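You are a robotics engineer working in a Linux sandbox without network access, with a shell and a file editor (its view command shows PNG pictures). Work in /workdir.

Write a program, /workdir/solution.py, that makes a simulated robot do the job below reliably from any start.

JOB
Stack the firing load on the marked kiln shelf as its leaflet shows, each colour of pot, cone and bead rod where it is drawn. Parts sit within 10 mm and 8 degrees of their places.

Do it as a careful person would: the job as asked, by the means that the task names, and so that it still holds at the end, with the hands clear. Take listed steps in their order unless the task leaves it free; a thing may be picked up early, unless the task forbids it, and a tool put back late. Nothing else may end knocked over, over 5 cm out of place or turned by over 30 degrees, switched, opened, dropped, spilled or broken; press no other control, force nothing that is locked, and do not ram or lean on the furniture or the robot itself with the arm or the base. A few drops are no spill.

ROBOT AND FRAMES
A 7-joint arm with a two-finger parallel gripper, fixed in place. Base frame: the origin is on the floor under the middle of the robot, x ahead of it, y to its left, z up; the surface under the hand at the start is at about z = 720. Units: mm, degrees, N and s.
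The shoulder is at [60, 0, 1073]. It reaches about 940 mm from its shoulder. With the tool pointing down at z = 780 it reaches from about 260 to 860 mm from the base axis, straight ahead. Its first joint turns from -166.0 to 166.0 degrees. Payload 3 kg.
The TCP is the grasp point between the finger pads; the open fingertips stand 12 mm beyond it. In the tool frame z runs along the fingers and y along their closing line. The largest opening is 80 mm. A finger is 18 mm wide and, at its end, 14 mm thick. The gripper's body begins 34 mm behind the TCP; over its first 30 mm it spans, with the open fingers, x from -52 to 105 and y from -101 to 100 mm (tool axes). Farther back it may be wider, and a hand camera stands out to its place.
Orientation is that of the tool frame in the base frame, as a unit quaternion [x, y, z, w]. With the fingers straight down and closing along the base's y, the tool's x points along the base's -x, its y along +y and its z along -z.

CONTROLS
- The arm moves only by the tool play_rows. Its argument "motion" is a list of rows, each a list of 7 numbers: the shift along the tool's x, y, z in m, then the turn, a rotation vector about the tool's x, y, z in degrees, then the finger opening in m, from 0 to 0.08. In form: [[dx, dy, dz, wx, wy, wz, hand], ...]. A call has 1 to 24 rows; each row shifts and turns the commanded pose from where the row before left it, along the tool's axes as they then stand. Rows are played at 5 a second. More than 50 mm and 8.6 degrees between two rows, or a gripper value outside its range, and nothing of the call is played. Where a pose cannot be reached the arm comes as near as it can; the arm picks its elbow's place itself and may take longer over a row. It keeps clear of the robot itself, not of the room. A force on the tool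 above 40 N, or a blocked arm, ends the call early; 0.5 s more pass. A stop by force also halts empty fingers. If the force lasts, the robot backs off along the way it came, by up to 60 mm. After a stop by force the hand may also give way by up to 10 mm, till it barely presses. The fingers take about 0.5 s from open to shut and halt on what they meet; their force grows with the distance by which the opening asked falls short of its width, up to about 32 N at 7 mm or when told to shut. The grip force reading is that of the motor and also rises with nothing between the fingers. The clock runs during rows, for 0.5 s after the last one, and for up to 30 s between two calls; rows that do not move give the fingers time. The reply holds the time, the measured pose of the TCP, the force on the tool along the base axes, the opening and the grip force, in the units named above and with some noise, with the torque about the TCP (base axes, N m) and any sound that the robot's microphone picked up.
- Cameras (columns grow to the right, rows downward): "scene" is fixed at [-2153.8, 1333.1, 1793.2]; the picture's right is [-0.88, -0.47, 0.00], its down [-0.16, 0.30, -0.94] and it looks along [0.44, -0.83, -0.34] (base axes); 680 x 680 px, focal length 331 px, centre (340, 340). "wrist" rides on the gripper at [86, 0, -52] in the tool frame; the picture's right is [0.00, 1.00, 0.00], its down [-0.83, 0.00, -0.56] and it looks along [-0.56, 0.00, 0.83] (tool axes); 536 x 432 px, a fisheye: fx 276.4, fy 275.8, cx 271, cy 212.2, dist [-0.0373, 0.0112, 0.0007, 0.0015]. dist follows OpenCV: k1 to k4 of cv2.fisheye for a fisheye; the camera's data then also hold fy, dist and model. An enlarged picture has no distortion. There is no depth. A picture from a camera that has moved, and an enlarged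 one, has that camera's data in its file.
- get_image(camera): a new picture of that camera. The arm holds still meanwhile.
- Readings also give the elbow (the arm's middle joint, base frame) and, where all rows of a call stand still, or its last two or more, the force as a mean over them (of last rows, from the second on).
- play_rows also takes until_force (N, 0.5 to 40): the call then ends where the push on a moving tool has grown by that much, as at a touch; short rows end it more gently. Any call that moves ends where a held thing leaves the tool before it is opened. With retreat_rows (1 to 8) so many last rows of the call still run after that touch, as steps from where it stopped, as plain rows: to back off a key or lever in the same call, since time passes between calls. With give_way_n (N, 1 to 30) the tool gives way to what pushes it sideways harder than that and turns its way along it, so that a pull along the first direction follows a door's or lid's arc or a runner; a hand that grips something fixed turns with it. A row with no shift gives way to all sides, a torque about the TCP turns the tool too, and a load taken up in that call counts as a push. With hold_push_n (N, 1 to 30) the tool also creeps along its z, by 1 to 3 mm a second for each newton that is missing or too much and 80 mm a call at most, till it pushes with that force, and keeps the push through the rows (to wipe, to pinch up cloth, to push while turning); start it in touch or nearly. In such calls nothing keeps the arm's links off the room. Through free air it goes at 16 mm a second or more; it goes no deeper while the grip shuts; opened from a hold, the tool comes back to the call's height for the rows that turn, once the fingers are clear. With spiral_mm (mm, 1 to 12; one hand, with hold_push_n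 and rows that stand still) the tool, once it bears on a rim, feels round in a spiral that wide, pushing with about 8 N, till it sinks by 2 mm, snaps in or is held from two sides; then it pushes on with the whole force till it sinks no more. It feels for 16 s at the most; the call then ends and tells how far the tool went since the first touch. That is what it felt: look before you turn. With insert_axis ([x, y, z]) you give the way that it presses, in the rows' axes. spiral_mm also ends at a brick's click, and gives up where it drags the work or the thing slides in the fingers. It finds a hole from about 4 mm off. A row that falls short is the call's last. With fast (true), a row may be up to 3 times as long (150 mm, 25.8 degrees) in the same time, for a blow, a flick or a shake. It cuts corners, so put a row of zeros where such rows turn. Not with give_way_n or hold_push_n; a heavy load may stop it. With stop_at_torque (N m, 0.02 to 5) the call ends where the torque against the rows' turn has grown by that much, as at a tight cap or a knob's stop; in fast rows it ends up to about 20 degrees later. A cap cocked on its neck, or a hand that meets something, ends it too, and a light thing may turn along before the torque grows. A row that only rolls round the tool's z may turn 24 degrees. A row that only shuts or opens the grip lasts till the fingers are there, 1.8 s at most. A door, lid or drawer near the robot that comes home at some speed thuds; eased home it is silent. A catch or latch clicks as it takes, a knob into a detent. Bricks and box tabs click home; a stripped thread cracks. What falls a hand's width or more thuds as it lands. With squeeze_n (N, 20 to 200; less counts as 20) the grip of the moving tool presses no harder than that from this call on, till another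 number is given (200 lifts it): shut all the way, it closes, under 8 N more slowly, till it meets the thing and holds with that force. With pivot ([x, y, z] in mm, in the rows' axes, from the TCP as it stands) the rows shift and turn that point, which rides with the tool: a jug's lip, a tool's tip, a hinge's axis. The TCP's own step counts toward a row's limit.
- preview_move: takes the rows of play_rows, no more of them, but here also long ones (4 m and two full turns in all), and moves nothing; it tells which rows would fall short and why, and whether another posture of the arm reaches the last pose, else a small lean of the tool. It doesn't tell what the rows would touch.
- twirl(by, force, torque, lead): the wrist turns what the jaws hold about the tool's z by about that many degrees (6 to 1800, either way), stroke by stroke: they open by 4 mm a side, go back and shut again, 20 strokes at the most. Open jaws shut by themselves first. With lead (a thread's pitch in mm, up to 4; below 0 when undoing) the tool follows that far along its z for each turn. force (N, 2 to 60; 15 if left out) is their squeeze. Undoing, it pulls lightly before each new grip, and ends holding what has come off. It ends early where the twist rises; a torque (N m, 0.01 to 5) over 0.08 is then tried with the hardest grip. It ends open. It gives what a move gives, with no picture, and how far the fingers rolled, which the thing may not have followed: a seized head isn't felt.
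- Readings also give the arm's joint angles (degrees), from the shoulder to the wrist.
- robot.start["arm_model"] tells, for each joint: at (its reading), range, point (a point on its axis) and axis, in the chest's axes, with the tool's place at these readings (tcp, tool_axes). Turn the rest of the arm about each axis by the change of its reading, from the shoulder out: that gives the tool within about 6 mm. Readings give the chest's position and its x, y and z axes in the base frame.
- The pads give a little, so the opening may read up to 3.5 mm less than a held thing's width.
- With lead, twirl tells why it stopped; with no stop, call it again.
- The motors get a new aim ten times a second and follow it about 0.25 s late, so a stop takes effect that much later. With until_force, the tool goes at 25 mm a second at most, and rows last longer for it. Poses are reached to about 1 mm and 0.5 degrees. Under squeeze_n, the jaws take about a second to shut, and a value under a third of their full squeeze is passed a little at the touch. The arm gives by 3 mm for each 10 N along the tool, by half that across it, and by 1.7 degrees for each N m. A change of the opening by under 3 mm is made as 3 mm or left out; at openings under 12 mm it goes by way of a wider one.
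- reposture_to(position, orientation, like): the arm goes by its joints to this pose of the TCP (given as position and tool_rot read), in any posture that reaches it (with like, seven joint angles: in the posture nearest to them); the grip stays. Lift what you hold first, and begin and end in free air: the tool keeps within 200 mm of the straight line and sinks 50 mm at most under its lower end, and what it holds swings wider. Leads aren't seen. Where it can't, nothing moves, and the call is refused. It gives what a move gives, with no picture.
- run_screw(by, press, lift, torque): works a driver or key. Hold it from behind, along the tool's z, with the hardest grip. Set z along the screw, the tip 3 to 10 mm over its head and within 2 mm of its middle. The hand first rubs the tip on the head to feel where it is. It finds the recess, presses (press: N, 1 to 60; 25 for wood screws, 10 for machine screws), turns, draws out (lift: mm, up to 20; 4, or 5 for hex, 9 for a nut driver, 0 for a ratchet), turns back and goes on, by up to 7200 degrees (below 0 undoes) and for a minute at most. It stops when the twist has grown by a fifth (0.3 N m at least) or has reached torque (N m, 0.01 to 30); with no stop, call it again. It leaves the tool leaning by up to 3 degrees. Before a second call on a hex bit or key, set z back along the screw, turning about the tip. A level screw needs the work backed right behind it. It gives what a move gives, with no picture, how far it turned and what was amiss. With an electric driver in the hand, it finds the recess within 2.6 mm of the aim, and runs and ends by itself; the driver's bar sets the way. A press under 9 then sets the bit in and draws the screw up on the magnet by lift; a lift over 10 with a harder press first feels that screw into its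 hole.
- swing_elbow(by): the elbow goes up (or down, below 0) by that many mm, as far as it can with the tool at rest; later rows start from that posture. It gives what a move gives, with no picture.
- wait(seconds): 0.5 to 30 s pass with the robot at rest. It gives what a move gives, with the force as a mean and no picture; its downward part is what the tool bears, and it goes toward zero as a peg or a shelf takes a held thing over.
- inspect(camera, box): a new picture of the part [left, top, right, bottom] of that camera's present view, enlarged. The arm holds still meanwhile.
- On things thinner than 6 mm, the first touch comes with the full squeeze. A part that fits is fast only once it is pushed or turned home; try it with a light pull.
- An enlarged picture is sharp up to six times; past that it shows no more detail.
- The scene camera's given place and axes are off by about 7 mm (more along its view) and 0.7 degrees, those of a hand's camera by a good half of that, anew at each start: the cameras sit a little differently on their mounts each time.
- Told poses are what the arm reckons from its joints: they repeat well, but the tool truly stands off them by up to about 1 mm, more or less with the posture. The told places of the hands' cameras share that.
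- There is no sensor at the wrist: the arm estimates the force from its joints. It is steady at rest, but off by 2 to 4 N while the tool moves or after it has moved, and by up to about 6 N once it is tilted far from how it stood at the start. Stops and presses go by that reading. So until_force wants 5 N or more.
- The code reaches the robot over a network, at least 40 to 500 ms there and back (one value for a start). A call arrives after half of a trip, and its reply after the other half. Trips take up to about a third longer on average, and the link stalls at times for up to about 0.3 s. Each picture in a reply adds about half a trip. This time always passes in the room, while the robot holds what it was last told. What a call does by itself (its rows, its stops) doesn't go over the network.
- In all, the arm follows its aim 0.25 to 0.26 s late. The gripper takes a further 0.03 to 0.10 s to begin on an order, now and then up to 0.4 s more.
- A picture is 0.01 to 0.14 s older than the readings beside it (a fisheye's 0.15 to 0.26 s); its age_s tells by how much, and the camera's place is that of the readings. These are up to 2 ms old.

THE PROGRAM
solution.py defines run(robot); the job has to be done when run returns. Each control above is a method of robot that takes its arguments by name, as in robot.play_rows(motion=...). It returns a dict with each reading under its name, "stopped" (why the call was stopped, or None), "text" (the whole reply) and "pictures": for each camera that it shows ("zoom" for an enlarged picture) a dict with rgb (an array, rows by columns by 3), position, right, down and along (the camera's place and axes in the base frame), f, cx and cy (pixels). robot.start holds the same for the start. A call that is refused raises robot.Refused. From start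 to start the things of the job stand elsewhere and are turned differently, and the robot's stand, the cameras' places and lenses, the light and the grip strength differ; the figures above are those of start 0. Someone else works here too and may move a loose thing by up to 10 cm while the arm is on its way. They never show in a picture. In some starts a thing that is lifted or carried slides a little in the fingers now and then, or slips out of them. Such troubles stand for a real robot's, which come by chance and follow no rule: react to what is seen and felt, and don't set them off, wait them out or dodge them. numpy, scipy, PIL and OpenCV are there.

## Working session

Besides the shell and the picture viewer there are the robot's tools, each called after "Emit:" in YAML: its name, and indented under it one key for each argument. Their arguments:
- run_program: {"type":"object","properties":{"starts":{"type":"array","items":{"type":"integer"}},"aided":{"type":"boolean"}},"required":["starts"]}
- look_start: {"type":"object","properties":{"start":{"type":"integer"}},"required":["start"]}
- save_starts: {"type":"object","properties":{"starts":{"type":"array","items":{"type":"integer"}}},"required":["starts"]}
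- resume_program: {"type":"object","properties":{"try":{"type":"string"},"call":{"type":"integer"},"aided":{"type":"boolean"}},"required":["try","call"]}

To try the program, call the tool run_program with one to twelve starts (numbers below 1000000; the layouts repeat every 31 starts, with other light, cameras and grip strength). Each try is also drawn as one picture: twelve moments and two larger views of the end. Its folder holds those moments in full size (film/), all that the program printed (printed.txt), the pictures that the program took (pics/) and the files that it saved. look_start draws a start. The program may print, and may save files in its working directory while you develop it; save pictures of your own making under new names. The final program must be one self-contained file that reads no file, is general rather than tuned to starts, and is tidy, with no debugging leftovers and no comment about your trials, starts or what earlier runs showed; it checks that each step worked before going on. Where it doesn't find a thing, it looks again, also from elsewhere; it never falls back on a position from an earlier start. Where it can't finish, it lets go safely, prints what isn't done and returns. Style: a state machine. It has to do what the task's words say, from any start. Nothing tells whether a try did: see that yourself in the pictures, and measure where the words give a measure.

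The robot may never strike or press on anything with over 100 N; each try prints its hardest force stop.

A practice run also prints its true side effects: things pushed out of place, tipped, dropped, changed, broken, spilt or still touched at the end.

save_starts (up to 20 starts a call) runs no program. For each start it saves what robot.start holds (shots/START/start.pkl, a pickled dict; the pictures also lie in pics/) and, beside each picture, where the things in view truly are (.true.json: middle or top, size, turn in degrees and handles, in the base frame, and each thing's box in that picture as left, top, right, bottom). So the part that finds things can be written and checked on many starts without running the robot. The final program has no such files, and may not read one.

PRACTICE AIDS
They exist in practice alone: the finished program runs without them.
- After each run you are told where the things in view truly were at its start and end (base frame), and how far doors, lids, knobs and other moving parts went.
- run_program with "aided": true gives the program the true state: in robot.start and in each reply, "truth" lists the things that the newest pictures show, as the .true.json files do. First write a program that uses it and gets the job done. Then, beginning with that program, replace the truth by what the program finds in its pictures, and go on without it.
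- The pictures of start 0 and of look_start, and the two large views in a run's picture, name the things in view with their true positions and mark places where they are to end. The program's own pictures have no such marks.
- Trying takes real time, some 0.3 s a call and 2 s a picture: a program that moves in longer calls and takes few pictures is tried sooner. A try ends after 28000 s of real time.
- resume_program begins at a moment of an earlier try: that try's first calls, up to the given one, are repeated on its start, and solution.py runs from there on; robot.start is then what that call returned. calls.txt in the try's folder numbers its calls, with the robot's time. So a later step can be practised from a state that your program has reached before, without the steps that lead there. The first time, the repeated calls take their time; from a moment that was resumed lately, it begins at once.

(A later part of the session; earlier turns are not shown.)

```bash
cd /workdir && cat src/70_job.py
```

```text
# ---------------------------------------------------------------------------------- the job

GOOD_FIT = 0.55
SHELF_SAG = np.array([4.6, 0, 0])  # how far the plain shelf slides out while the fingers close on it
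SHELF_CREEP = np.array([3.6, 1.9, 0])  # how far it moves while its near edge is let down
STOCK = ("shelf", "rack", "holder", "pot", "post", "stilt", "cone", "rod")


class Job:
    """The state machine. Each state is a method that does its step, checks it and returns the next state."""

    def __init__(self, robot):
        self.arm = Arm(robot)
        self.bench = self.rough_frame = None
        self.slots = []
        self.slot = self.thing = self.move = self.in_hand = None
        self.parking = False
        self.rounds = collections.Counter()
        self.checked = set()

    def run(self):
        state, troubles = self.find_shelf, 0
        while state:
            try:
                state = state()
            except (Trouble, ValueError) as trouble:
                print(f"{state.__name__}: {trouble}")
                troubles += 1
                state = None if state == self.finish else self.recover if troubles < 30 else self.finish
        self.report()

    # ------------------------------------------------------------------ getting about and looking

    def space(self, without=(), step=0):
        """The room on the bench; with a step of the leaflet, as it will be once that step is done."""
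        carried = [self.thing] if self.in_hand is not None else []
        to_come = [slot for slot in self.slots if slot.step <= step and not self.filling(slot)]
        return Space(self.bench, self.arm, [*without, *carried], to_come)

    def parking_move(self, thing, held=None, without=()):
        """A move to a free spot from which the thing can be taken however high the load stands."""
        finals = [self.seat()] if self.slot and self.slot.suits(thing) else []
        return plan_parking(self.space([thing, *without]), self.space([thing, *without], 5), thing, finals, held)

    def travel(self, target):
        """Go to a pose by the lowest way that is clear; False if there is none."""
        arm = self.arm
        load = None if self.in_hand is None else (self.thing.kind.shape, self.in_hand)
        route = plan_route(self.space(), arm.joints, arm.opening, target, load)
        if route:
            up, over, joints = route
            if distance(up, arm.tool) > 3:
                arm.go(up)
            with contextlib.suppress(Refusal):
                arm.swing(over, joints)
                if distance(over, target) > 1:
                    arm.go(target)
                return True
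        arm.balks.append(target)
        return False

    def look(self, target, ways, radius=None):
        """A view of a target from the first of the ways, each (heading, lean, away, aim), that is open."""
        arm, space = self.arm, self.space()
        for way in ways:
            tool = arm.viewpoint(target, *way)
            joints = arm.chain.posture(tool)
            if joints is not None and space.room(joints, arm.opening) > 25 and self.travel(tool):
                return arm.picture(None if radius is None else target, radius)
        return None

    def look_round(self, thing, count=2):
        """Close views of a thing from different sides, as little hidden as can be."""
        shape, target, others = thing.kind.shape, thing.middle, self.bench.screens([thing])
        points, away = apply(thing.pose, shape.core), 190 + 1.2 * shape.radius
        outward = bearing(target) + 17 * self.rounds["survey"]

        def sight(way):
            return tool_axes(*way[:2])[:, 2]

        def hidden(way):
            eye = target - away * sight(way)
            behind = [s.hides(apply(invert(T), points), apply(invert(T), eye), 3) for s, T in others]
            return round(5 * np.any(behind + [np.zeros(len(points), bool)], 0).mean())

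        slants = ((48, 30),) * (shape is SHELF) + ((30, 28), (42, 28), (30, 10), (15, 28), (48, 10))
        ways = sorted(((outward + side, lean, away, aim) for lean, aim in slants
                       for side in (-45, 45, -90, 90, 0, 135, -135, 180)), key=hidden)
        views = []
        while len(views) < count:
            ways = [way for way in ways if all(angle(sight(way), target - view.eye) > 30 for view in views)]
            view = self.look(target, ways, shape.radius + 22)
            if view is None:
                raise Trouble(f"no view of the {thing.kind.name} can be had")
            views.append(view)
        return views

    def refit(self, thing, views, spread, reach=5.0):
        """Fit a thing that is known fairly well to new views; False if they do not bear it out."""
        merit, T = best_fit(thing.kind, thing.colour, [thing.pose], views, self.bench.screens([thing]),
                            spread=spread, reach=reach)
        if merit > GOOD_FIT:
            thing.pose = T
        return merit > GOOD_FIT

    def remeasure(self, thing):
        """Measure a thing from close by; one that is not there is forgotten."""
        merit, T = measure(self.bench, thing, self.look_round(thing))
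        if merit < GOOD_FIT:
            self.bench.things.remove(thing)
            raise Trouble(f"the {thing.title} is not where it was last seen")
        thing.pose = T

    def filling(self, slot, gap=6.0, turned=6.0):
        """The thing that is in a slot, or None."""
        fits = [t for t in self.bench.things if slot.suits(t) and np.all(np.less(slot.miss(t), (gap, turned)))]
        return fits[0] if fits else None

    def seat(self):
        """Where the part of the chosen slot has to go; a rod's place moves with the rack."""
        slot = self.slot
        rack = slot.kind.shape is ROD and self.filling(slot.on[0])
        return shifted(slot.pose, (rack.pose - slot.on[0].pose)[:3, 3] * (1, 1, 0)) if rack else slot.pose

    # ------------------------------------------------------------------ finding things

    def find_shelf(self):
        arm = self.arm
        arm.go(shifted(arm.tool, Z * max(0, 1100 - arm.tool[2, 3])))
        support, frame = 0.0, None
        for heading, out in ((30, 600), (-15, 600), (5, 520), (65, 560), (-50, 560), (100, 560), (-85, 560)):
            tool = arm.viewpoint(turn(Z, heading) @ (out, 0, 720), heading, 12, 500, 24)
            if (joints := arm.chain.posture(tool)) is not None:
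                arm.swing(tool, joints)
                support, frame = likeliest([(support, frame), spot_marks(arm.picture(), 720 - TABLE)])
            if support > 0.5:
                break
        if support < 0.25:
            raise Trouble("the marked shelf is not in sight")
        self.rough_frame = frame
        return self.calibrate_camera

    def calibrate_camera(self):
        """Look at the marks from several sides, keeping well clear of where the leaflet may stand."""
        frame = self.rough_frame
        self.bench = Bench(frame)
        self.bench.fixed += [(LEAFLET, frame @ pose((u, 135, TABLE))) for u in (-100, 100)]
        ahead = bearing(frame[:3, 1])
        ways = ((0, 0, 300, 30), (0, 40, 300, 40), (75, 25, 280, 30), (-75, 25, 280, 20), (160, 10, 260, 30),
                (20, 15, 190, 35))
        views = [self.look(frame[:3, 3], [(ahead + side + more, *rest) for more in (0, -15, 15)], 135)
                 for side, *rest in ways]
        views = [view for view in views if view]
        frame, share = calibrate(views, frame, self.arm.calibration) if len(views) > 3 else (frame, 0)
        if share < 0.7:
            raise Trouble("the shelf's marks do not fit the views")
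        self.bench.frame, self.bench.fixed[0] = frame, (BOARD, frame)
        return self.read_leaflet

    def read_leaflet(self):
        frame = self.bench.frame
        for side, u in ((0, -30), (15, -30), (-15, 30), (0, -100), (0, 100)):
            ways = [(bearing(frame[:3, 1]) + side, lean, 400, 26) for lean in (55, 45, 35)]
            view = self.look(apply(frame, (u, 235, 115)), ways, 270)
            page, support = spot_page(view, frame) if view else (None, 0)
            if support < 0.5:
                continue
            colours = {}
            for name, (spots, _, _) in DRAWN.items():
                middle = apply(page, (*np.mean(list(spots.values()), 0), 0))
                colours[name] = read_colours(self.arm.picture(middle, 70), page, name)
            if all(colours.values()):
                self.bench.fixed[1:] = [(LEAFLET, flat(*page[:3, 3], bearing(page[:3, 0])))]
                self.slots = loading_order(frame, colours)
                return self.survey
        raise Trouble("the leaflet cannot be read")

    def sweep(self):
        """Wide views along the board, from other places each time."""
        frame, shift = self.bench.frame, self.rounds["survey"] % 3
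        self.rounds["survey"] += 1
        self.arm.set_fingers(80)
        views = []
        for i, u in enumerate(np.linspace(-390, 390, 6) + (0, 50, -50)[shift]):
            target = apply(frame, (u, (-30, -90, 20)[shift], BOARD_TOP))
            leans = (14, 22, 30, 4) if (i + shift) % 2 else (-8, 0, 8, 16, 24, 32)
            views.append(self.look(target, [(heading, lean, 370, 26) for lean in leans
                                            for heading in (bearing(frame[:3, 1]), bearing(target))]))
        if not any(views):
            raise Trouble("no view of the bench can be had")
        return [view for view in views if view]

    def survey(self):
        """Find all parts anew, but for those that are still in their slots or are covered by such a part."""
        bench, views = self.bench, self.sweep()
        kept = {t for t in bench.things if t.kind.shape is SHELF and self.stayed(t, views)}
        for slot in reversed(self.slots):
            thing = self.filling(slot)
            if thing and (thing in kept or self.stayed(thing, views)):
                kept |= {thing, *map(self.filling, slot.on)}
        bench.things = [t for t in bench.things if t in kept]
        wanted = collections.Counter((slot.kind, slot.colour) for slot in self.slots)
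        for thorough in (False, True):
            for kind, colour in sorted(wanted, key=lambda key: STOCK.index(key[0].name)):
                missing = wanted[kind, colour] - sum((t.kind, t.colour) == (kind, colour) for t in bench.things)
                if missing:
                    detect(bench, views, kind, colour, missing, thorough)
        for thing in bench.things:
            bench.note_fitting(thing)
        if len(bench.things) < len(self.slots) and self.rounds["survey"] < 3:
            return self.survey
        self.checked.discard("room")
        return self.choose

    def stayed(self, thing, views):
        """Whether a thing's colour still shows at its place, as far as that is in sight."""
        points, others = apply(thing.pose, thing.kind.shape.core), self.bench.screens([thing])
        seen = np.concatenate([view.labels_at(points[unhidden(points, view, others)]) for view in views])
        return len(seen) < len(points) or np.mean(seen == LABEL[thing.colour]) > 0.35

    # ------------------------------------------------------------------ choosing and planning

    def choose(self):
        """Take up the first slot that is not filled; check each tier before it is covered and at the end."""
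        if "room" not in self.checked:
            return self.make_room
        roofed = any(slot.kind.shape is SHELF and self.filling(slot, 15, 15) for slot in self.slots)
        open_slots = [slot for slot in self.slots if not self.filling(slot) and not (roofed and slot.step < 5)]
        tier = "upper" if not open_slots else "lower" if open_slots[0].kind.shape is SHELF and not roofed else None
        if tier and tier not in self.checked:
            return self.inspect_load
        if not open_slots:
            return self.finish
        self.slot = slot = open_slots[0]
        self.rounds[slot] += 1
        if self.rounds[slot] > 9:
            return self.finish
        self.checked -= {"upper"} if slot.step >= 5 else {"upper", "lower"}
        taken = [self.filling(other) for other in self.slots]
        loose = [t for t in self.bench.things if slot.suits(t) and t not in taken]
        if not loose:
            return self.survey
        loose.sort(key=lambda t: slot.miss(t)[0])
        self.thing = loose[0 if slot.miss(loose[0])[0] < 30 else (self.rounds[slot] - 1) // 2 % len(loose)]
        riders = [self.filling(other, 20, 180) for other in self.slots if slot in other.on and other.step != 5]
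        self.parking = any(riders)
        self.thing = next((rider for rider in riders if rider), self.thing)
        return self.locate

    def make_room(self):
        """Set aside any part that the hand could no longer get at once the load under it stands."""
        placed = [self.filling(slot) for slot in self.slots]
        steps = {t: next(slot.step for slot in self.slots if slot.suits(t)) for t in self.bench.things}
        for thing in sorted(self.bench.things, key=steps.get):
            if thing in placed or thing.kind.name in FITTINGS or distance(thing.pose, self.bench.frame) > 270:
                continue
            gone = [thing] + [t for t in steps if t not in placed and steps[t] < steps[thing]]
            now, later = (plan_move(space, thing, [thing.pose])
                          for space in (self.space([thing]), self.space(gone, steps[thing] - 1)))
            if now and (not later or later.cost > now.cost + 40) and self.way_cleared([thing]):
                return self.locate
        self.checked.add("room")
        return self.choose

    def locate(self):
        """Measure the chosen thing from close by."""
        thing = self.thing
        self.arm.set_fingers(80)
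        self.remeasure(thing)
        if not self.parking and self.filling(self.slot, 4, 4) is thing and self.rounds[self.slot] > 1:
            return self.choose
        return self.plan_shelf if thing.kind.shape is SHELF else self.plan

    def plan(self):
        """Plan the move to the slot; failing that, clear the way or set the thing down afresh first."""
        thing, slot = self.thing, self.slot
        if not self.parking:
            if self.way_cleared([t for t in self.bench.things if t is not thing and slot.blocked_by(t)]):
                return self.locate
            self.move = plan_move(self.space([thing]), thing, [self.seat()])
            if self.move:
                return self.pick
        self.parking, self.move = True, self.parking_move(thing)
        if self.move:
            return self.pick
        near = sorted((t for t in self.bench.things if t is not thing and t.kind.shape is not SHELF),
                      key=lambda t: np.linalg.norm(t.middle - thing.middle))[:3]
        if self.way_cleared([t for t in near if self.parking_move(thing, without=[t])]):
            return self.locate
        raise Trouble(f"there is no way to take the {thing.title}")
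< truncated lines 291-308 >
...    view = arm.picture(thing.middle, thing.kind.shape.radius + 18)
        if not self.refit(thing, [view], (2, 2, 0.4, 0.5, 0.5, 2), 3.0):
            raise Trouble(f"the {thing.title} has moved")
        tool = thing.pose @ grip.tool
        arm.set_fingers(self.move.pick_opening)
        arm.go(backed(tool, 22), 5, until_force=8)
        arm.go(tool, 4, until_force=8)
        if distance(arm.tool, tool) > 0.8:
            arm.go(tool, 2, until_force=8)
        arm.set_fingers(0)
        if abs(arm.opening - grip.width + 1) > 4.5:
            raise Trouble("the fingers did not close on the part")
        self.in_hand = invert(grip.tool)
        arm.go(shifted(arm.tool, 15 * Z), 4)
        arm.go(arm.chain.eased(shifted(arm.tool, 25 * Z)), 10)
        return self.carry

    def carry(self):
        self.check_hold()
        if not self.travel(self.arm.chain.eased(shifted(self.move.goal @ invert(self.in_hand), 40 * Z))):
            raise Trouble("there is no clear way to the part's place")
        return self.set_down

    def check_hold(self):
        if self.arm.opening < 2.5:
            raise Trouble(f"the {self.thing.title} has slipped out of the fingers")

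    def see_in_hand(self, wary):
        """See whether the part has slid between the fingers, and if so, how it sits now."""
        arm, thing = self.arm, self.thing
        expected = arm.tool @ self.in_hand
        view = arm.picture(apply(expected, thing.kind.shape.middle), thing.kind.shape.radius + 18)
        self.check_hold()
        how = dict(spread=(3, 1, 3, 2, 4, 2), reach=3.0, axes=arm.tool[:3, :3])
        merit, T = best_fit(thing.kind, thing.colour, [expected], [view], (), **how)
        if wary or merit < GOOD_FIT + 0.05:
            slid = [shifted(arm.tool @ pose(R=turn(Y, by)) @ self.in_hand, way) for by in (0, -12, 12, -25, 25, -40, 40)
                    for way in (0 * Z, -5 * Z, -11 * Z, 6 * arm.tool[:3, 0], -6 * arm.tool[:3, 0])]
            how.update(spread=(4, 1, 4, 3, 10, 3), reach=4.0)
            merit, T = likeliest([(merit + 0.08, T), best_fit(thing.kind, thing.colour, slid, [view], (), **how)])
        moved = np.linalg.norm(apply(T, thing.kind.shape.corners) - apply(expected, thing.kind.shape.corners), axis=1)
        if merit > GOOD_FIT - 0.1 and moved.max() > (1.5 if wary else 3.5):
            self.in_hand = invert(arm.tool) @ T

    def set_down(self):
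        """Lower the part till it is felt to stand at the height where it should."""
        arm, thing = self.arm, self.thing
        for attempt in range(4):
            self.see_in_hand(wary=attempt > 0)
            tool = self.move.goal @ invert(self.in_hand)
            planned = self.move.goal @ self.move.grip.tool
            if distance(tool, planned) > 6 or angle(tool[:3, 2], planned[:3, 2]) > 8:
                return self.replan
            if thing.kind.shape is CONE and not self.parking:
                self.aim_cone()
                tool = arm.tool.copy()
                tool[2, 3] = (self.move.goal @ invert(self.in_hand))[2, 3]
            else:
                arm.go(shifted(tool, 20 * Z), 10)
                if not arm.move(shifted(tool, 6 * Z), 4, until_force=7):
                    arm.go(shifted(tool, 5 * Z), 2)
            arm.move(shifted(tool, -6 * Z), 1.2, until_force=5)
            self.check_hold()
            if arm.tool[2, 3] < tool[2, 3] + 3:
                return self.release
            arm.go(shifted(tool, 30 * Z), 5)
        raise Trouble(f"the {thing.title} does not go down to its place")

    def aim_cone(self):
        """Bring the cone's foot just over its hole, by views that show both."""
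        arm, cone, holder = self.arm, self.thing, self.filling(self.slot.on[0], 15, 15)
        rim_over_floor = 16 - HOLE_FLOOR
        for above in (8, 3, 3, 3, 3, 3, 3):
            hole = holder.pose @ pose((np.round(apply(invert(holder.pose), self.slot.pose[:3, 3])[0] / 32) * 32, 0, 16))
            goal = pose(hole[:3, 3] + above * Z, self.move.goal[:3, :3])
            error = difference(arm.tool @ self.in_hand, goal)
            if above == 3 and np.linalg.norm(error[:2]) < 0.55 and abs(error[2]) < 1.5:
                break
            arm.go(goal @ invert(self.in_hand), 3, until_force=7)
            view = arm.picture(apply(goal, (0, 0, 15)), 55)
            cone.pose = arm.tool @ self.in_hand
            self.refit(holder, [view], (2, 2, 0.2, 0.1, 0.1, 1), 2.0)
            if self.refit(cone, [view], (1.5, 1.5, 1.5, 2, 2, 2), 2.0):
                self.in_hand = invert(arm.tool) @ cone.pose
        self.move.goal[2, 3] = hole[2, 3] - rim_over_floor

    def replan(self):
        """The part has slid in the fingers: find a way to set it down as it sits now."""
        thing, grip = self.thing, Grip(invert(self.in_hand), self.move.grip.width, 0)
        thing.pose = self.arm.tool @ self.in_hand
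        move = None if self.parking else plan_move(self.space(), thing, [self.seat()], grip)
        if move is None:
            self.parking, move = True, self.parking_move(thing, grip)
        self.rounds["replanned"] += 1
        if move is None or self.rounds["replanned"] > 20:
            raise Trouble(f"the {thing.title} sits badly in the fingers")
        self.move = move
        return self.carry

    def release(self):
        arm, thing = self.arm, self.thing
        thing.pose = pose((arm.tool @ self.in_hand)[:3, 3], self.move.goal[:3, :3])
        thing.pose[2, 3] = self.move.goal[2, 3]
        arm.set_fingers(self.move.release_opening)
        self.in_hand = None
        arm.go(backed(arm.tool, 20), 5)
        arm.go(arm.chain.eased(backed(arm.tool, HOVER - 20)), 15)
        return self.verify

    def verify(self):
        """See where the part has come to rest; one that is not well in its slot is taken up again."""
        arm, thing = self.arm, self.thing
        arm.set_fingers(80)
        view = arm.picture(thing.middle, thing.kind.shape.radius + 18)
        if not self.refit(thing, [view], (3, 3, 0.5, 0.4, 0.4, 4)):
            self.remeasure(thing)
        return self.choose

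    # ------------------------------------------------------------------ the plain shelf

    def edge_grip(self, shelf, hinge, lifted, pitch, opening, sunk=0.0):
        """The tool at the shelf's left edge, with the lower pad under it, and the opening.

        The shelf is lifted by an angle about a hinge (point, axis), and the fingers point down by pitch."""
        point, axis = hinge
        lift = pose(point, turn(axis, lifted)) @ pose(-point) @ shelf
        R = lift[:3, :3] @ np.array([-Y, -Z, X]).T @ turn(X, lifted - pitch)
        under_pad = apply(lift, (-73, -10, 0))
        return pose(under_pad - max(opening, 9) / 2 * R[:, 1] + 5.5 * R[:, 2] - sunk * Z, R), opening

    def post_hinge(self):
        """The line through the outer top corners of the back and the right post."""
        posts = [self.filling(slot, 15, 15) or slot for slot in self.slots if slot.kind.shape is POST]
        back, right, _ = (apply(post.pose, POST.middle) + self.bench.frame[:3, :3] @ (12, 12, 35) for post in posts)
        return right, unit(back - right)

    def plan_shelf(self):
        """Plan how the fingers get under the plain shelf and lift its edge, and make room for that."""
        shelf, frame = self.thing, self.bench.frame
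        T = min((shelf.pose @ same for same in shelf.kind.alike), key=lambda P: angle(P[:3, 0], frame[:3, 0]))
        if angle(T[:3, 2], Z) > 4 or T[2, 3] < frame[2, 3] + 20:
            print("The plain shelf lies where the fingers cannot get under it.")
            return self.finish
        shelf.pose = T = flat(*T[:3, 3], bearing(T[:3, 0]))
        if T[2, 3] > frame[2, 3] + 55:
            self.move = self.lifting(T, self.post_hinge())[::-1]
        else:
            rails = next((P for shape, P in self.bench.fixed if shape is RAILS), T)
            hinge = apply(rails, (46.5, 0, 0)), rails[:3, 1]
            self.move = [self.edge_grip(T, hinge, 0, 30, 80, 4)]
            self.move += [self.edge_grip(T, hinge, by, 30 - by, 80) for by in np.arange(0, 10.1)]
            self.move += [self.edge_grip(T, hinge, by, 20, 148 - 6.8 * by) for by in np.arange(10.5, 20.1, 0.5)]
        way = self.move + self.lifting(self.slot.pose, self.post_hinge())
        way = way[::4] + [(shifted(tool, -45 * T[:3, 0]), opening) for tool, opening in (way[0], way[-1])]
        others = [t for t in self.bench.things if t is not shelf]
        blocking = [t for t in others if min(solid.gap(apply(invert(tool) @ t.pose, t.kind.shape.skin)).min()
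                                             for tool, opening in way for solid in hand_solids(round(opening))) < 8]
        return self.locate if self.way_cleared(blocking) else self.lift_shelf

    def lifting(self, shelf, hinge):
        """The way from holding the shelf tilted on two posts to having it lie on all three, let go."""
        path = [self.edge_grip(shelf, hinge, 17 * (1 - k), 17 + 8 * k, 12 + 60 * k) for k in np.linspace(0, 1, 18)]
        return path + [self.edge_grip(shelf, hinge, 0, 25, 72, 4)]

    def lift_shelf(self):
        arm, shelf, (tool, opening) = self.arm, self.thing, self.move[0]
        outside = shifted(tool, -45 * shelf.pose[:3, 0])
        if not self.travel(shifted(outside, 130 * Z)):
            raise Trouble("there is no clear way to the plain shelf")
        arm.set_fingers(opening)
        arm.go(outside, 15)
        view = arm.picture(apply(shelf.pose, (-60, 0, 5)), 200)
        if fit(SHELF, shelf.pose, [view], self.bench.screens([shelf]), (2, 2, 1, 0.5, 0.5, 1))[1] < 0.4:
            raise Trouble("the plain shelf has moved")
        arm.go(tool, 5, until_force=10)
        if stopped := arm.follow(self.move):
            raise Trouble(f"the arm stopped: {stopped}")
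        arm.set_fingers(0)
        if abs(arm.opening - 8.5) > 3.5:
            raise Trouble("the fingers did not close on the plain shelf")
        self.in_hand = invert(self.edge_grip(np.eye(4), (0 * Z, Y), 0, 0, 9)[0])
        arm.go(shifted(arm.tool, 30 * Z), 6)
        return self.lay_shelf

    def shelf_slide(self):
        """Where the fingers have come to be on the shelf, against where they were meant to be."""
        arm = self.arm
        view = arm.picture(apply(arm.tool @ self.in_hand, (-80, 0, 4)), 200)
        self.check_hold()
        support, seen = 0.0, None
        for starts in ([(0, 4, 0)], itertools.product((-9, -4, 0, 4), (-2, 4, 10), (-8, -4, 0, 4, 8))):
            for x, z, by in starts if support < 0.8 else ():
                start = arm.tool @ pose((x, 0, z), turn(Y, by)) @ self.in_hand
                T, share = fit(SHELF_CLOSE_UP, start, [view], (), (3, 1, 4, 1, 3, 1), 5.0, arm.tool[:3, :3])
                support, seen = likeliest([(support, seen), (share, T)])
        slide = invert(seen) @ arm.tool @ self.in_hand
        x, y, yaw = *slide[:2, 3], bearing(slide[:3, 0])
        unusual = support > 0.6 and (abs(x + SHELF_SAG[0]) > 4 or abs(y) > 8 or abs(yaw) > 2.5)
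        return flat(x, y, 0, yaw) if unusual else pose(-SHELF_SAG)

    def lay_shelf(self):
        """Set the shelf's far side on two posts, then let its near edge down on the opening finger."""
        arm, shelf, hinge = self.arm, self.thing, self.post_hinge()
        over = shifted(self.lifting(self.slot.pose, hinge)[0][0], 45 * Z)
        arm.go(shifted(arm.tool, Z * (over[2, 3] - arm.tool[2, 3])), 10)
        arm.go(over, 12)
        arm.go(shifted(over, -25 * Z), 8)
        path = self.lifting(self.slot.pose @ pose(-SHELF_CREEP) @ self.shelf_slide(), hinge)
        arm.go(shifted(path[0][0], 6 * Z), 4)
        arm.go(shifted(path[0][0], 5 * Z), 4)
        arm.go(path[0][0], 1.5)
        self.check_hold()
        shelf.pose, self.in_hand = self.slot.pose, None
        if stopped := arm.follow(path):
            raise Trouble(f"the arm stopped: {stopped}")
        arm.go(shifted(arm.tool, -45 * shelf.pose[:3, 0]), 8)
        arm.go(shifted(arm.tool, 110 * Z), 20)
        arm.set_fingers(80)
        if not self.refit(shelf, self.look_round(shelf), (8, 8, 1, 0.6, 0.6, 5), 10.0):
            raise Trouble("the plain shelf is not where it was laid")
        return self.choose

    # ------------------------------------------------------------------ checking and ending

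    def inspect_load(self):
        """Measure every part of the tier that is in sight."""
        upper = any(slot.kind.shape is SHELF and self.filling(slot, 15, 15) for slot in self.slots)
        frame = self.bench.frame
        target, ahead = apply(frame, (0, 0, 95 if upper else 25)), bearing(frame[:3, 1])
        self.arm.set_fingers(80)
        views = [self.look(target, [(ahead + side, lean, 260, 28) for side in sides for lean in (28, 18)], 135)
                 for sides in ((-65, -40), (0, 15), (65, 40))]
        for slot in self.slots:
            thing = self.filling(slot)
            if thing and (slot.step >= 5) == upper and slot.kind.shape not in (STILT, SHELF):
                if not self.refit(thing, [view for view in views if view], (3, 3, 1.5, 2, 2, 3), 4.0):
                    self.remeasure(thing)
        self.checked.add("upper" if upper else "lower")
        return self.choose

    def recover(self):
        """Get the hand free and clear, then look at the bench anew."""
        if not self.slots:
            return self.find_shelf
        self.let_go()
        return self.survey

    def let_go(self):
        """Set down whatever is in the fingers and draw the hand back."""
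        arm, thing = self.arm, self.thing
        if self.in_hand is not None:
            arm.follow([(arm.tool, 0)] * 3)
            held, self.bench.things = arm.opening > 2.5, [t for t in self.bench.things if t is not thing]
            if held and thing.kind.shape is not SHELF:
                thing.pose = arm.tool @ self.in_hand
                move = self.parking_move(thing, Grip(invert(self.in_hand), arm.opening, 0))
                with contextlib.suppress(Trouble):
                    if move:
                        self.travel(shifted(move.goal @ invert(self.in_hand), 40 * Z))
            if held:
                arm.move(shifted(arm.tool, -250 * Z), 3, until_force=6)
            self.in_hand = None
        if arm.width == 0:
            arm.set_fingers(min(arm.opening + 14, 80))
        arm.move(backed(arm.tool, 45), 8)
        arm.move(shifted(arm.tool, 40 * Z), 15)

    def finish(self):
        if self.slots:
            self.let_go()
        self.arm.go(shifted(self.arm.tool, Z * max(0, 1020 - self.arm.tool[2, 3])))
        return None

    def report(self):
        undone = [slot.title for slot in self.slots if not self.filling(slot, 10, 8)]
        if not self.slots:
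            print("Not done: the marked shelf or its leaflet was not found, so nothing was moved.")
        else:
            print(f"Not done: {', '.join(undone)}." if undone else "The load is stacked as the leaflet shows.")


def run(robot):
    Job(robot).run()
```

```bash
cd /workdir && sed -n 288,312p src/70_job.py; cat src/60_plan.py
```

```text
        if self.way_cleared([t for t in near if self.parking_move(thing, without=[t])]):
            return self.locate
        raise Trouble(f"there is no way to take the {thing.title}")

    def way_cleared(self, things):
        """Make it the errand to set the first loose one of these things aside, if there is one."""
        placed = [self.filling(slot) for slot in self.slots]
        loose = [t for t in things if t not in placed and t.kind.shape is not SHELF]
        if loose and self.rounds["cleared"] < 12:
            self.rounds["cleared"] += 1
            self.thing, self.parking = loose[0], True
            return True
        return False

    # ------------------------------------------------------------------ moving a part

    def pick(self):
        arm, thing, grip = self.arm, self.thing, self.move.grip
        if not self.travel(arm.chain.eased(backed(thing.pose @ grip.tool, HOVER))):
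            raise Trouble("there is no clear way to the part")
        view = arm.picture(thing.middle, thing.kind.shape.radius + 18)
        if not self.refit(thing, [view], (2, 2, 0.4, 0.5, 0.5, 2), 3.0):
            raise Trouble(f"the {thing.title} has moved")
        tool = thing.pose @ grip.tool
        arm.set_fingers(self.move.pick_opening)
# ---------------------------------------------------------------------------------- planning

HOVER = 60.0
MOST_TILT = 62.0
ROUTE_HEIGHTS = (0, 90, 120, 150, 180, 220, 260, 310, 370)


def backed(tool, by):
    return tool @ pose((0, 0, -by))


@functools.cache
def hand_skin(opening):
    """Points on the fingers, set 3 mm out sideways, and on the hand's body."""
    fingers = [Solid(finger.corners + 3 * np.sign(finger.corners - finger.corners.mean(0)) * (1, 1, 0), 7).skin()
               for finger in hand_solids(opening)[:2]]
    return np.vstack(fingers), np.vstack([Solid(solid.corners, 25).skin() for solid in HAND_BODY])


class Space:
    """Tells how much room the hand, the arm and a carried part have among the things on the bench.

    Some things may be left out, and slots that are yet to be filled may be counted in."""

    def __init__(self, bench, arm, without=(), slots=()):
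        self.bench, self.chain, self.balks = bench, arm.chain, arm.balks
        bodies = [(shape, T) for shape, T in bench.bodies(without) if shape not in (BOARD, SHELF)]
        clouds = [apply(T, shape.skin) for shape, T in bodies + [(slot.kind.shape, slot.pose) for slot in slots]]
        self.cloud = np.vstack(clouds + [apply(bench.frame, BOARD.corners)[:1]])
        self.shelves = not any(thing.kind.shape is SHELF for thing in without)
        self._stances = {}

    def over_ground(self, points, radius=0.0):
        """How far balls keep over the ground. Tall furniture flanks the far half of the table."""
        u, v, _ = apply(invert(self.bench.frame), points).T
        if np.any((np.abs(u) > 612 - radius) & (v > 85 - radius)):
            return -np.inf
        return float((points[:, 2] - self.bench.ground(points, self.shelves)).min()) - radius

    def near(self, T, middle, radius):
        """The points of things within a radius of a point, in the frame T in which that is given."""
        close = (np.abs(self.cloud - apply(T, middle)) < radius).all(1)
        return apply(invert(T), self.cloud[close])

    def hand_room(self, tool, opening):
        """The hand's gap to its surroundings, up to 30 mm, and the height of its fingers over the ground."""
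        opening, points = round(opening), self.near(tool, (0, 0, -110), 200)
        points = points[(np.abs(points[:, :2]) < 135).all(1) & (points[:, 2] < 42)]
        gap = min(solid.gap(points).min(initial=30) for solid in hand_solids(opening))
        fingers, body = (self.over_ground(apply(tool, skin)) for skin in hand_skin(opening))
        return min(gap, body), fingers

    def part_room(self, shape, T):
        points = self.near(T, shape.middle, shape.radius + 30)
        return min(solid.gap(points).min(initial=30) for solid in shape.solids)

    def arm_room(self, joints):
        balls = self.chain.forearm(joints)
        gap = min(np.linalg.norm(self.cloud[::5] - ball, axis=1).min() for ball in balls)
        return min(gap - 62, self.over_ground(balls, 62))

    def tool_room(self, tool, opening, load=None):
        """The least room of the hand and of its load, which is given as (shape, pose in the hand)."""
        rooms = list(self.hand_room(tool, opening))
        if load:
            shape, T = load[0], tool @ load[1]
            rooms += [self.part_room(shape, T), self.over_ground(apply(T, shape.skin[::7]))]
        return min(rooms)

    def room(self, joints, opening, load=None):
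        return min(self.arm_room(joints), self.tool_room(self.chain.forward(joints)[0], opening, load))

    def stance(self, tool, width, margins):
        """The cost of having the open fingers round a part and the opening to use, or None."""
        key = ((tool[:3] * (20, 20, 20, 1)).round() + 0.0).tobytes(), width, margins
        if key not in self._stances:
            self._stances[key] = self._stance(tool, width, margins)
        return self._stances[key]

    def _stance(self, tool, width, margins):
        options = []
        way = [self.chain.eased(backed(tool, HOVER)), backed(tool, 22), self.chain.eased(shifted(tool, 40 * Z))]
        for k, margin in enumerate(margins):
            opening = min(width + margin, 80)
            gap, height = self.hand_room(tool, opening)
            if gap > 1.5 and height > 0.7:
                gap, height = np.min([self.hand_room(T, opening) for T in way] + [(gap, height)], 0)
                options += [(max(0, 10 - gap) ** 2 / 4 + 4 * k, opening)] * bool(gap > 1.5 and height > 0.7)
            if options and gap >= 10:
                break
        joints = self.chain.posture(way[0]) if options else None
        for T in [self.chain.eased(shifted(way[0], 80 * Z)), *way, tool]:
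            joints = None if joints is None else self.chain.solve(T, joints)
            if joints is None or self.arm_room(joints) < 8:
                return None
        cost, opening = min(options)
        return cost + (joints[2] / 20) ** 2, opening

    def awkwardness(self, tools):
        """A quick cost of tool poses: for their tilt, their roll, the arm's stretch and earlier balks."""
        tilt = np.degrees(np.arccos(np.clip(-tools[..., 2, 2], -1, 1)))
        spare = self.chain.spare_reach(tools)
        strain = np.maximum(50 - spare, 0) + np.maximum(260 - self.chain.stretch + spare, 0)
        roll = np.abs(self.chain.roll(tools))
        cost = (tilt / 10) ** 2 + (roll / 75) ** 2 + (np.maximum(roll - 145, 0) / 4) ** 2 + (strain / 12) ** 2
        for T in self.balks:
            parallel = (tools[..., :3, :3] * T[:3, :3]).sum((-2, -1)) > 2.85
            cost += 40 * (parallel & (np.linalg.norm(tools[..., :3, 3] - T[:3, 3], axis=-1) < 90))
        return np.where((tilt < MOST_TILT) & (spare > 11), cost, np.inf)


class Move:
    """How to take a part from where it is to a goal."""

    def __init__(self, cost, grip, pick_opening, goal, release_opening):
        self.cost, self.grip, self.goal = cost, grip, goal
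        self.pick_opening, self.release_opening = pick_opening, release_opening


def plan_move(space, thing, goals, held=None, there=None, most=np.inf):
    """The cheapest move of a thing to one of the goals; None if there is none that costs less than most.

    held is its grip if it is in the hand; there is the space at the goals if that is a narrower one."""
    kind, there = thing.kind, there or space
    grips = [held] if held else kind.grips
    in_part = np.array([grip.tool for grip in grips])
    picks = thing.pose @ in_part
    ends = (np.reshape(goals, (-1, 1, 4, 4)) @ np.array(kind.alike)).reshape(-1, 4, 4)
    costs = np.array([grip.cost for grip in grips]) + (0 if held else space.awkwardness(picks))
    usable = np.flatnonzero(costs < most)
    places = ends[:, None] @ in_part[usable]
    rough = space.awkwardness(places) + costs[usable]
    if kind.shape is CONE:
        rough += np.array([angle(end[:3, 0], thing.pose[:3, 0]) / 5 for end in ends]).reshape(-1, 1)

    @functools.cache
    def taking(g):
        return (0, 0) if held else space.stance(picks[g], grips[g].width, (16, 10, 6))

    best = None
    for end, k in zip(*np.unravel_index(np.argsort(rough, axis=None), rough.shape)):
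        if rough[end, k] >= most - 1:
            break
        grip, pick = grips[usable[k]], taking(usable[k])
        place = pick and there.stance(places[end, k], grip.width, (10, 6, 3.5))
        if place and (cost := rough[end, k] + pick[0] + place[0]) < most:
            best, most = Move(cost, grip, pick[1], ends[end], place[1]), cost
    return best


def free_places(space, thing, rest):
    """Poses of a part on the board that are clear of things, of the load and of the plain shelf's way."""
    frame, shape = space.bench.frame, thing.kind.shape
    turned = (shape.skin - shape.middle) @ rest.T
    yaws = np.arange(0, 360 / sum(rest[2] @ same[:3, :3] @ rest[2] > 0.999 for same in thing.kind.alike), 30)
    foot = pose(-Z * turned[:, 2].min(), rest) @ pose(-shape.middle)
    cover = turned[np.unique((turned[:, :2] / 12).round(), axis=0, return_index=True)[1]]
    spots = np.array([(u, v, BOARD_TOP) for u in range(-375, 376, 15) for v in range(-190, 106, 15)], float)
    taken, costs = cKDTree(apply(invert(frame), space.cloud[::2])[:, :2]), []
    for yaw in yaws:
        u, v, _ = (spots[:, None] + cover @ turn(Z, yaw).T).T
        inside = np.min([400 - np.abs(u), 165 - np.abs(v + 45), np.maximum(u - 110, -120 - v)], (0, 1))
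        gaps = np.minimum(taken.query(np.stack([u, v], -1), distance_upper_bound=50)[0].min(0), 50)
        costs.append(np.where((inside > 4) & (gaps > 14), -gaps, np.inf))
    in_room = apply(frame, spots)
    costs += np.linalg.norm(in_room - thing.middle, axis=1) / 15 + np.abs(np.hypot(*in_room.T[:2]) - 560) / 8
    places = []
    while len(places) < 12 * len(yaws) and costs.min() < np.inf:
        i, k = np.unravel_index(costs.argmin(), costs.shape)
        places.append(frame @ flat(*spots[k], yaws[i]) @ foot)
        costs[i, np.linalg.norm(spots - spots[k], axis=1) < 50] = np.inf
    return places


def plan_parking(space, there, thing, finals, held=None):
    """A move that stands a thing on a free spot, or None.

    Failing that, it is laid where it can next be stood up from, on a free spot or at one of its final poses."""
    upright, *others = [rest for rest, _, raised in thing.kind.rests if not raised]
    standing = free_places(there, thing, upright)
    move = plan_move(space, thing, standing, held, there)
    if others and (move is None or move.cost > 100):
        laid = (Thing(thing.kind, thing.colour, T) for T in free_places(there, thing, others[0]))
        handy = (t.pose for t in laid if plan_move(there, t, standing, most=80) or plan_move(space, t, finals, most=80))
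        move = plan_move(space, thing, list(itertools.islice(handy, 8)), held, there) or move
    return move


def plan_route(space, joints, opening, target, load=None):
    """The lowest clear way to a pose, as its two upper corners and the angles at the second; or None.

    If no way with upright ends is clear, the corners are drawn in from the ends of the table."""
    chain, frame = space.chain, space.bench.frame
    tool, last = chain.forward(joints)[0], chain.posture(target, (0, -50, 50))
    if last is None:
        return None

    def corner(T, height, drawn_in):
        u, _, z = apply(invert(frame), T[:3, 3])
        return chain.eased(shifted(T, frame[:3, :3] @ (-drawn_in * u, 0, max(0, height - z))))

    def rises_freely(low, high, wanted):
        needed = min(space.tool_room(low, opening, load), wanted) - 2
        shares = np.linspace(0, 1, int(distance(low, high) / 30) + 4)[1:-1]
        return all(space.tool_room(between(low, high, share), opening, load) > needed for share in shares)

    for (drawn_in, wanted), height in itertools.product(((0, 4), (0.3, 14)), ROUTE_HEIGHTS):
        up, over = corner(tool, height, drawn_in), corner(target, height, drawn_in)
        first = joints if distance(up, tool) < 1 else chain.solve(up, joints)
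        second = chain.solve(over, last)
        if first is not None and second is not None:
            shares = np.linspace(0, 1, int(np.abs(second - first).max() / 3) + 3)
            if (all(space.room(first + share * (second - first), opening, load) > 18 for share in shares)
                    and rises_freely(tool, up, wanted) and rises_freely(target, over, wanted)):
                return up, over, second
    return None
```

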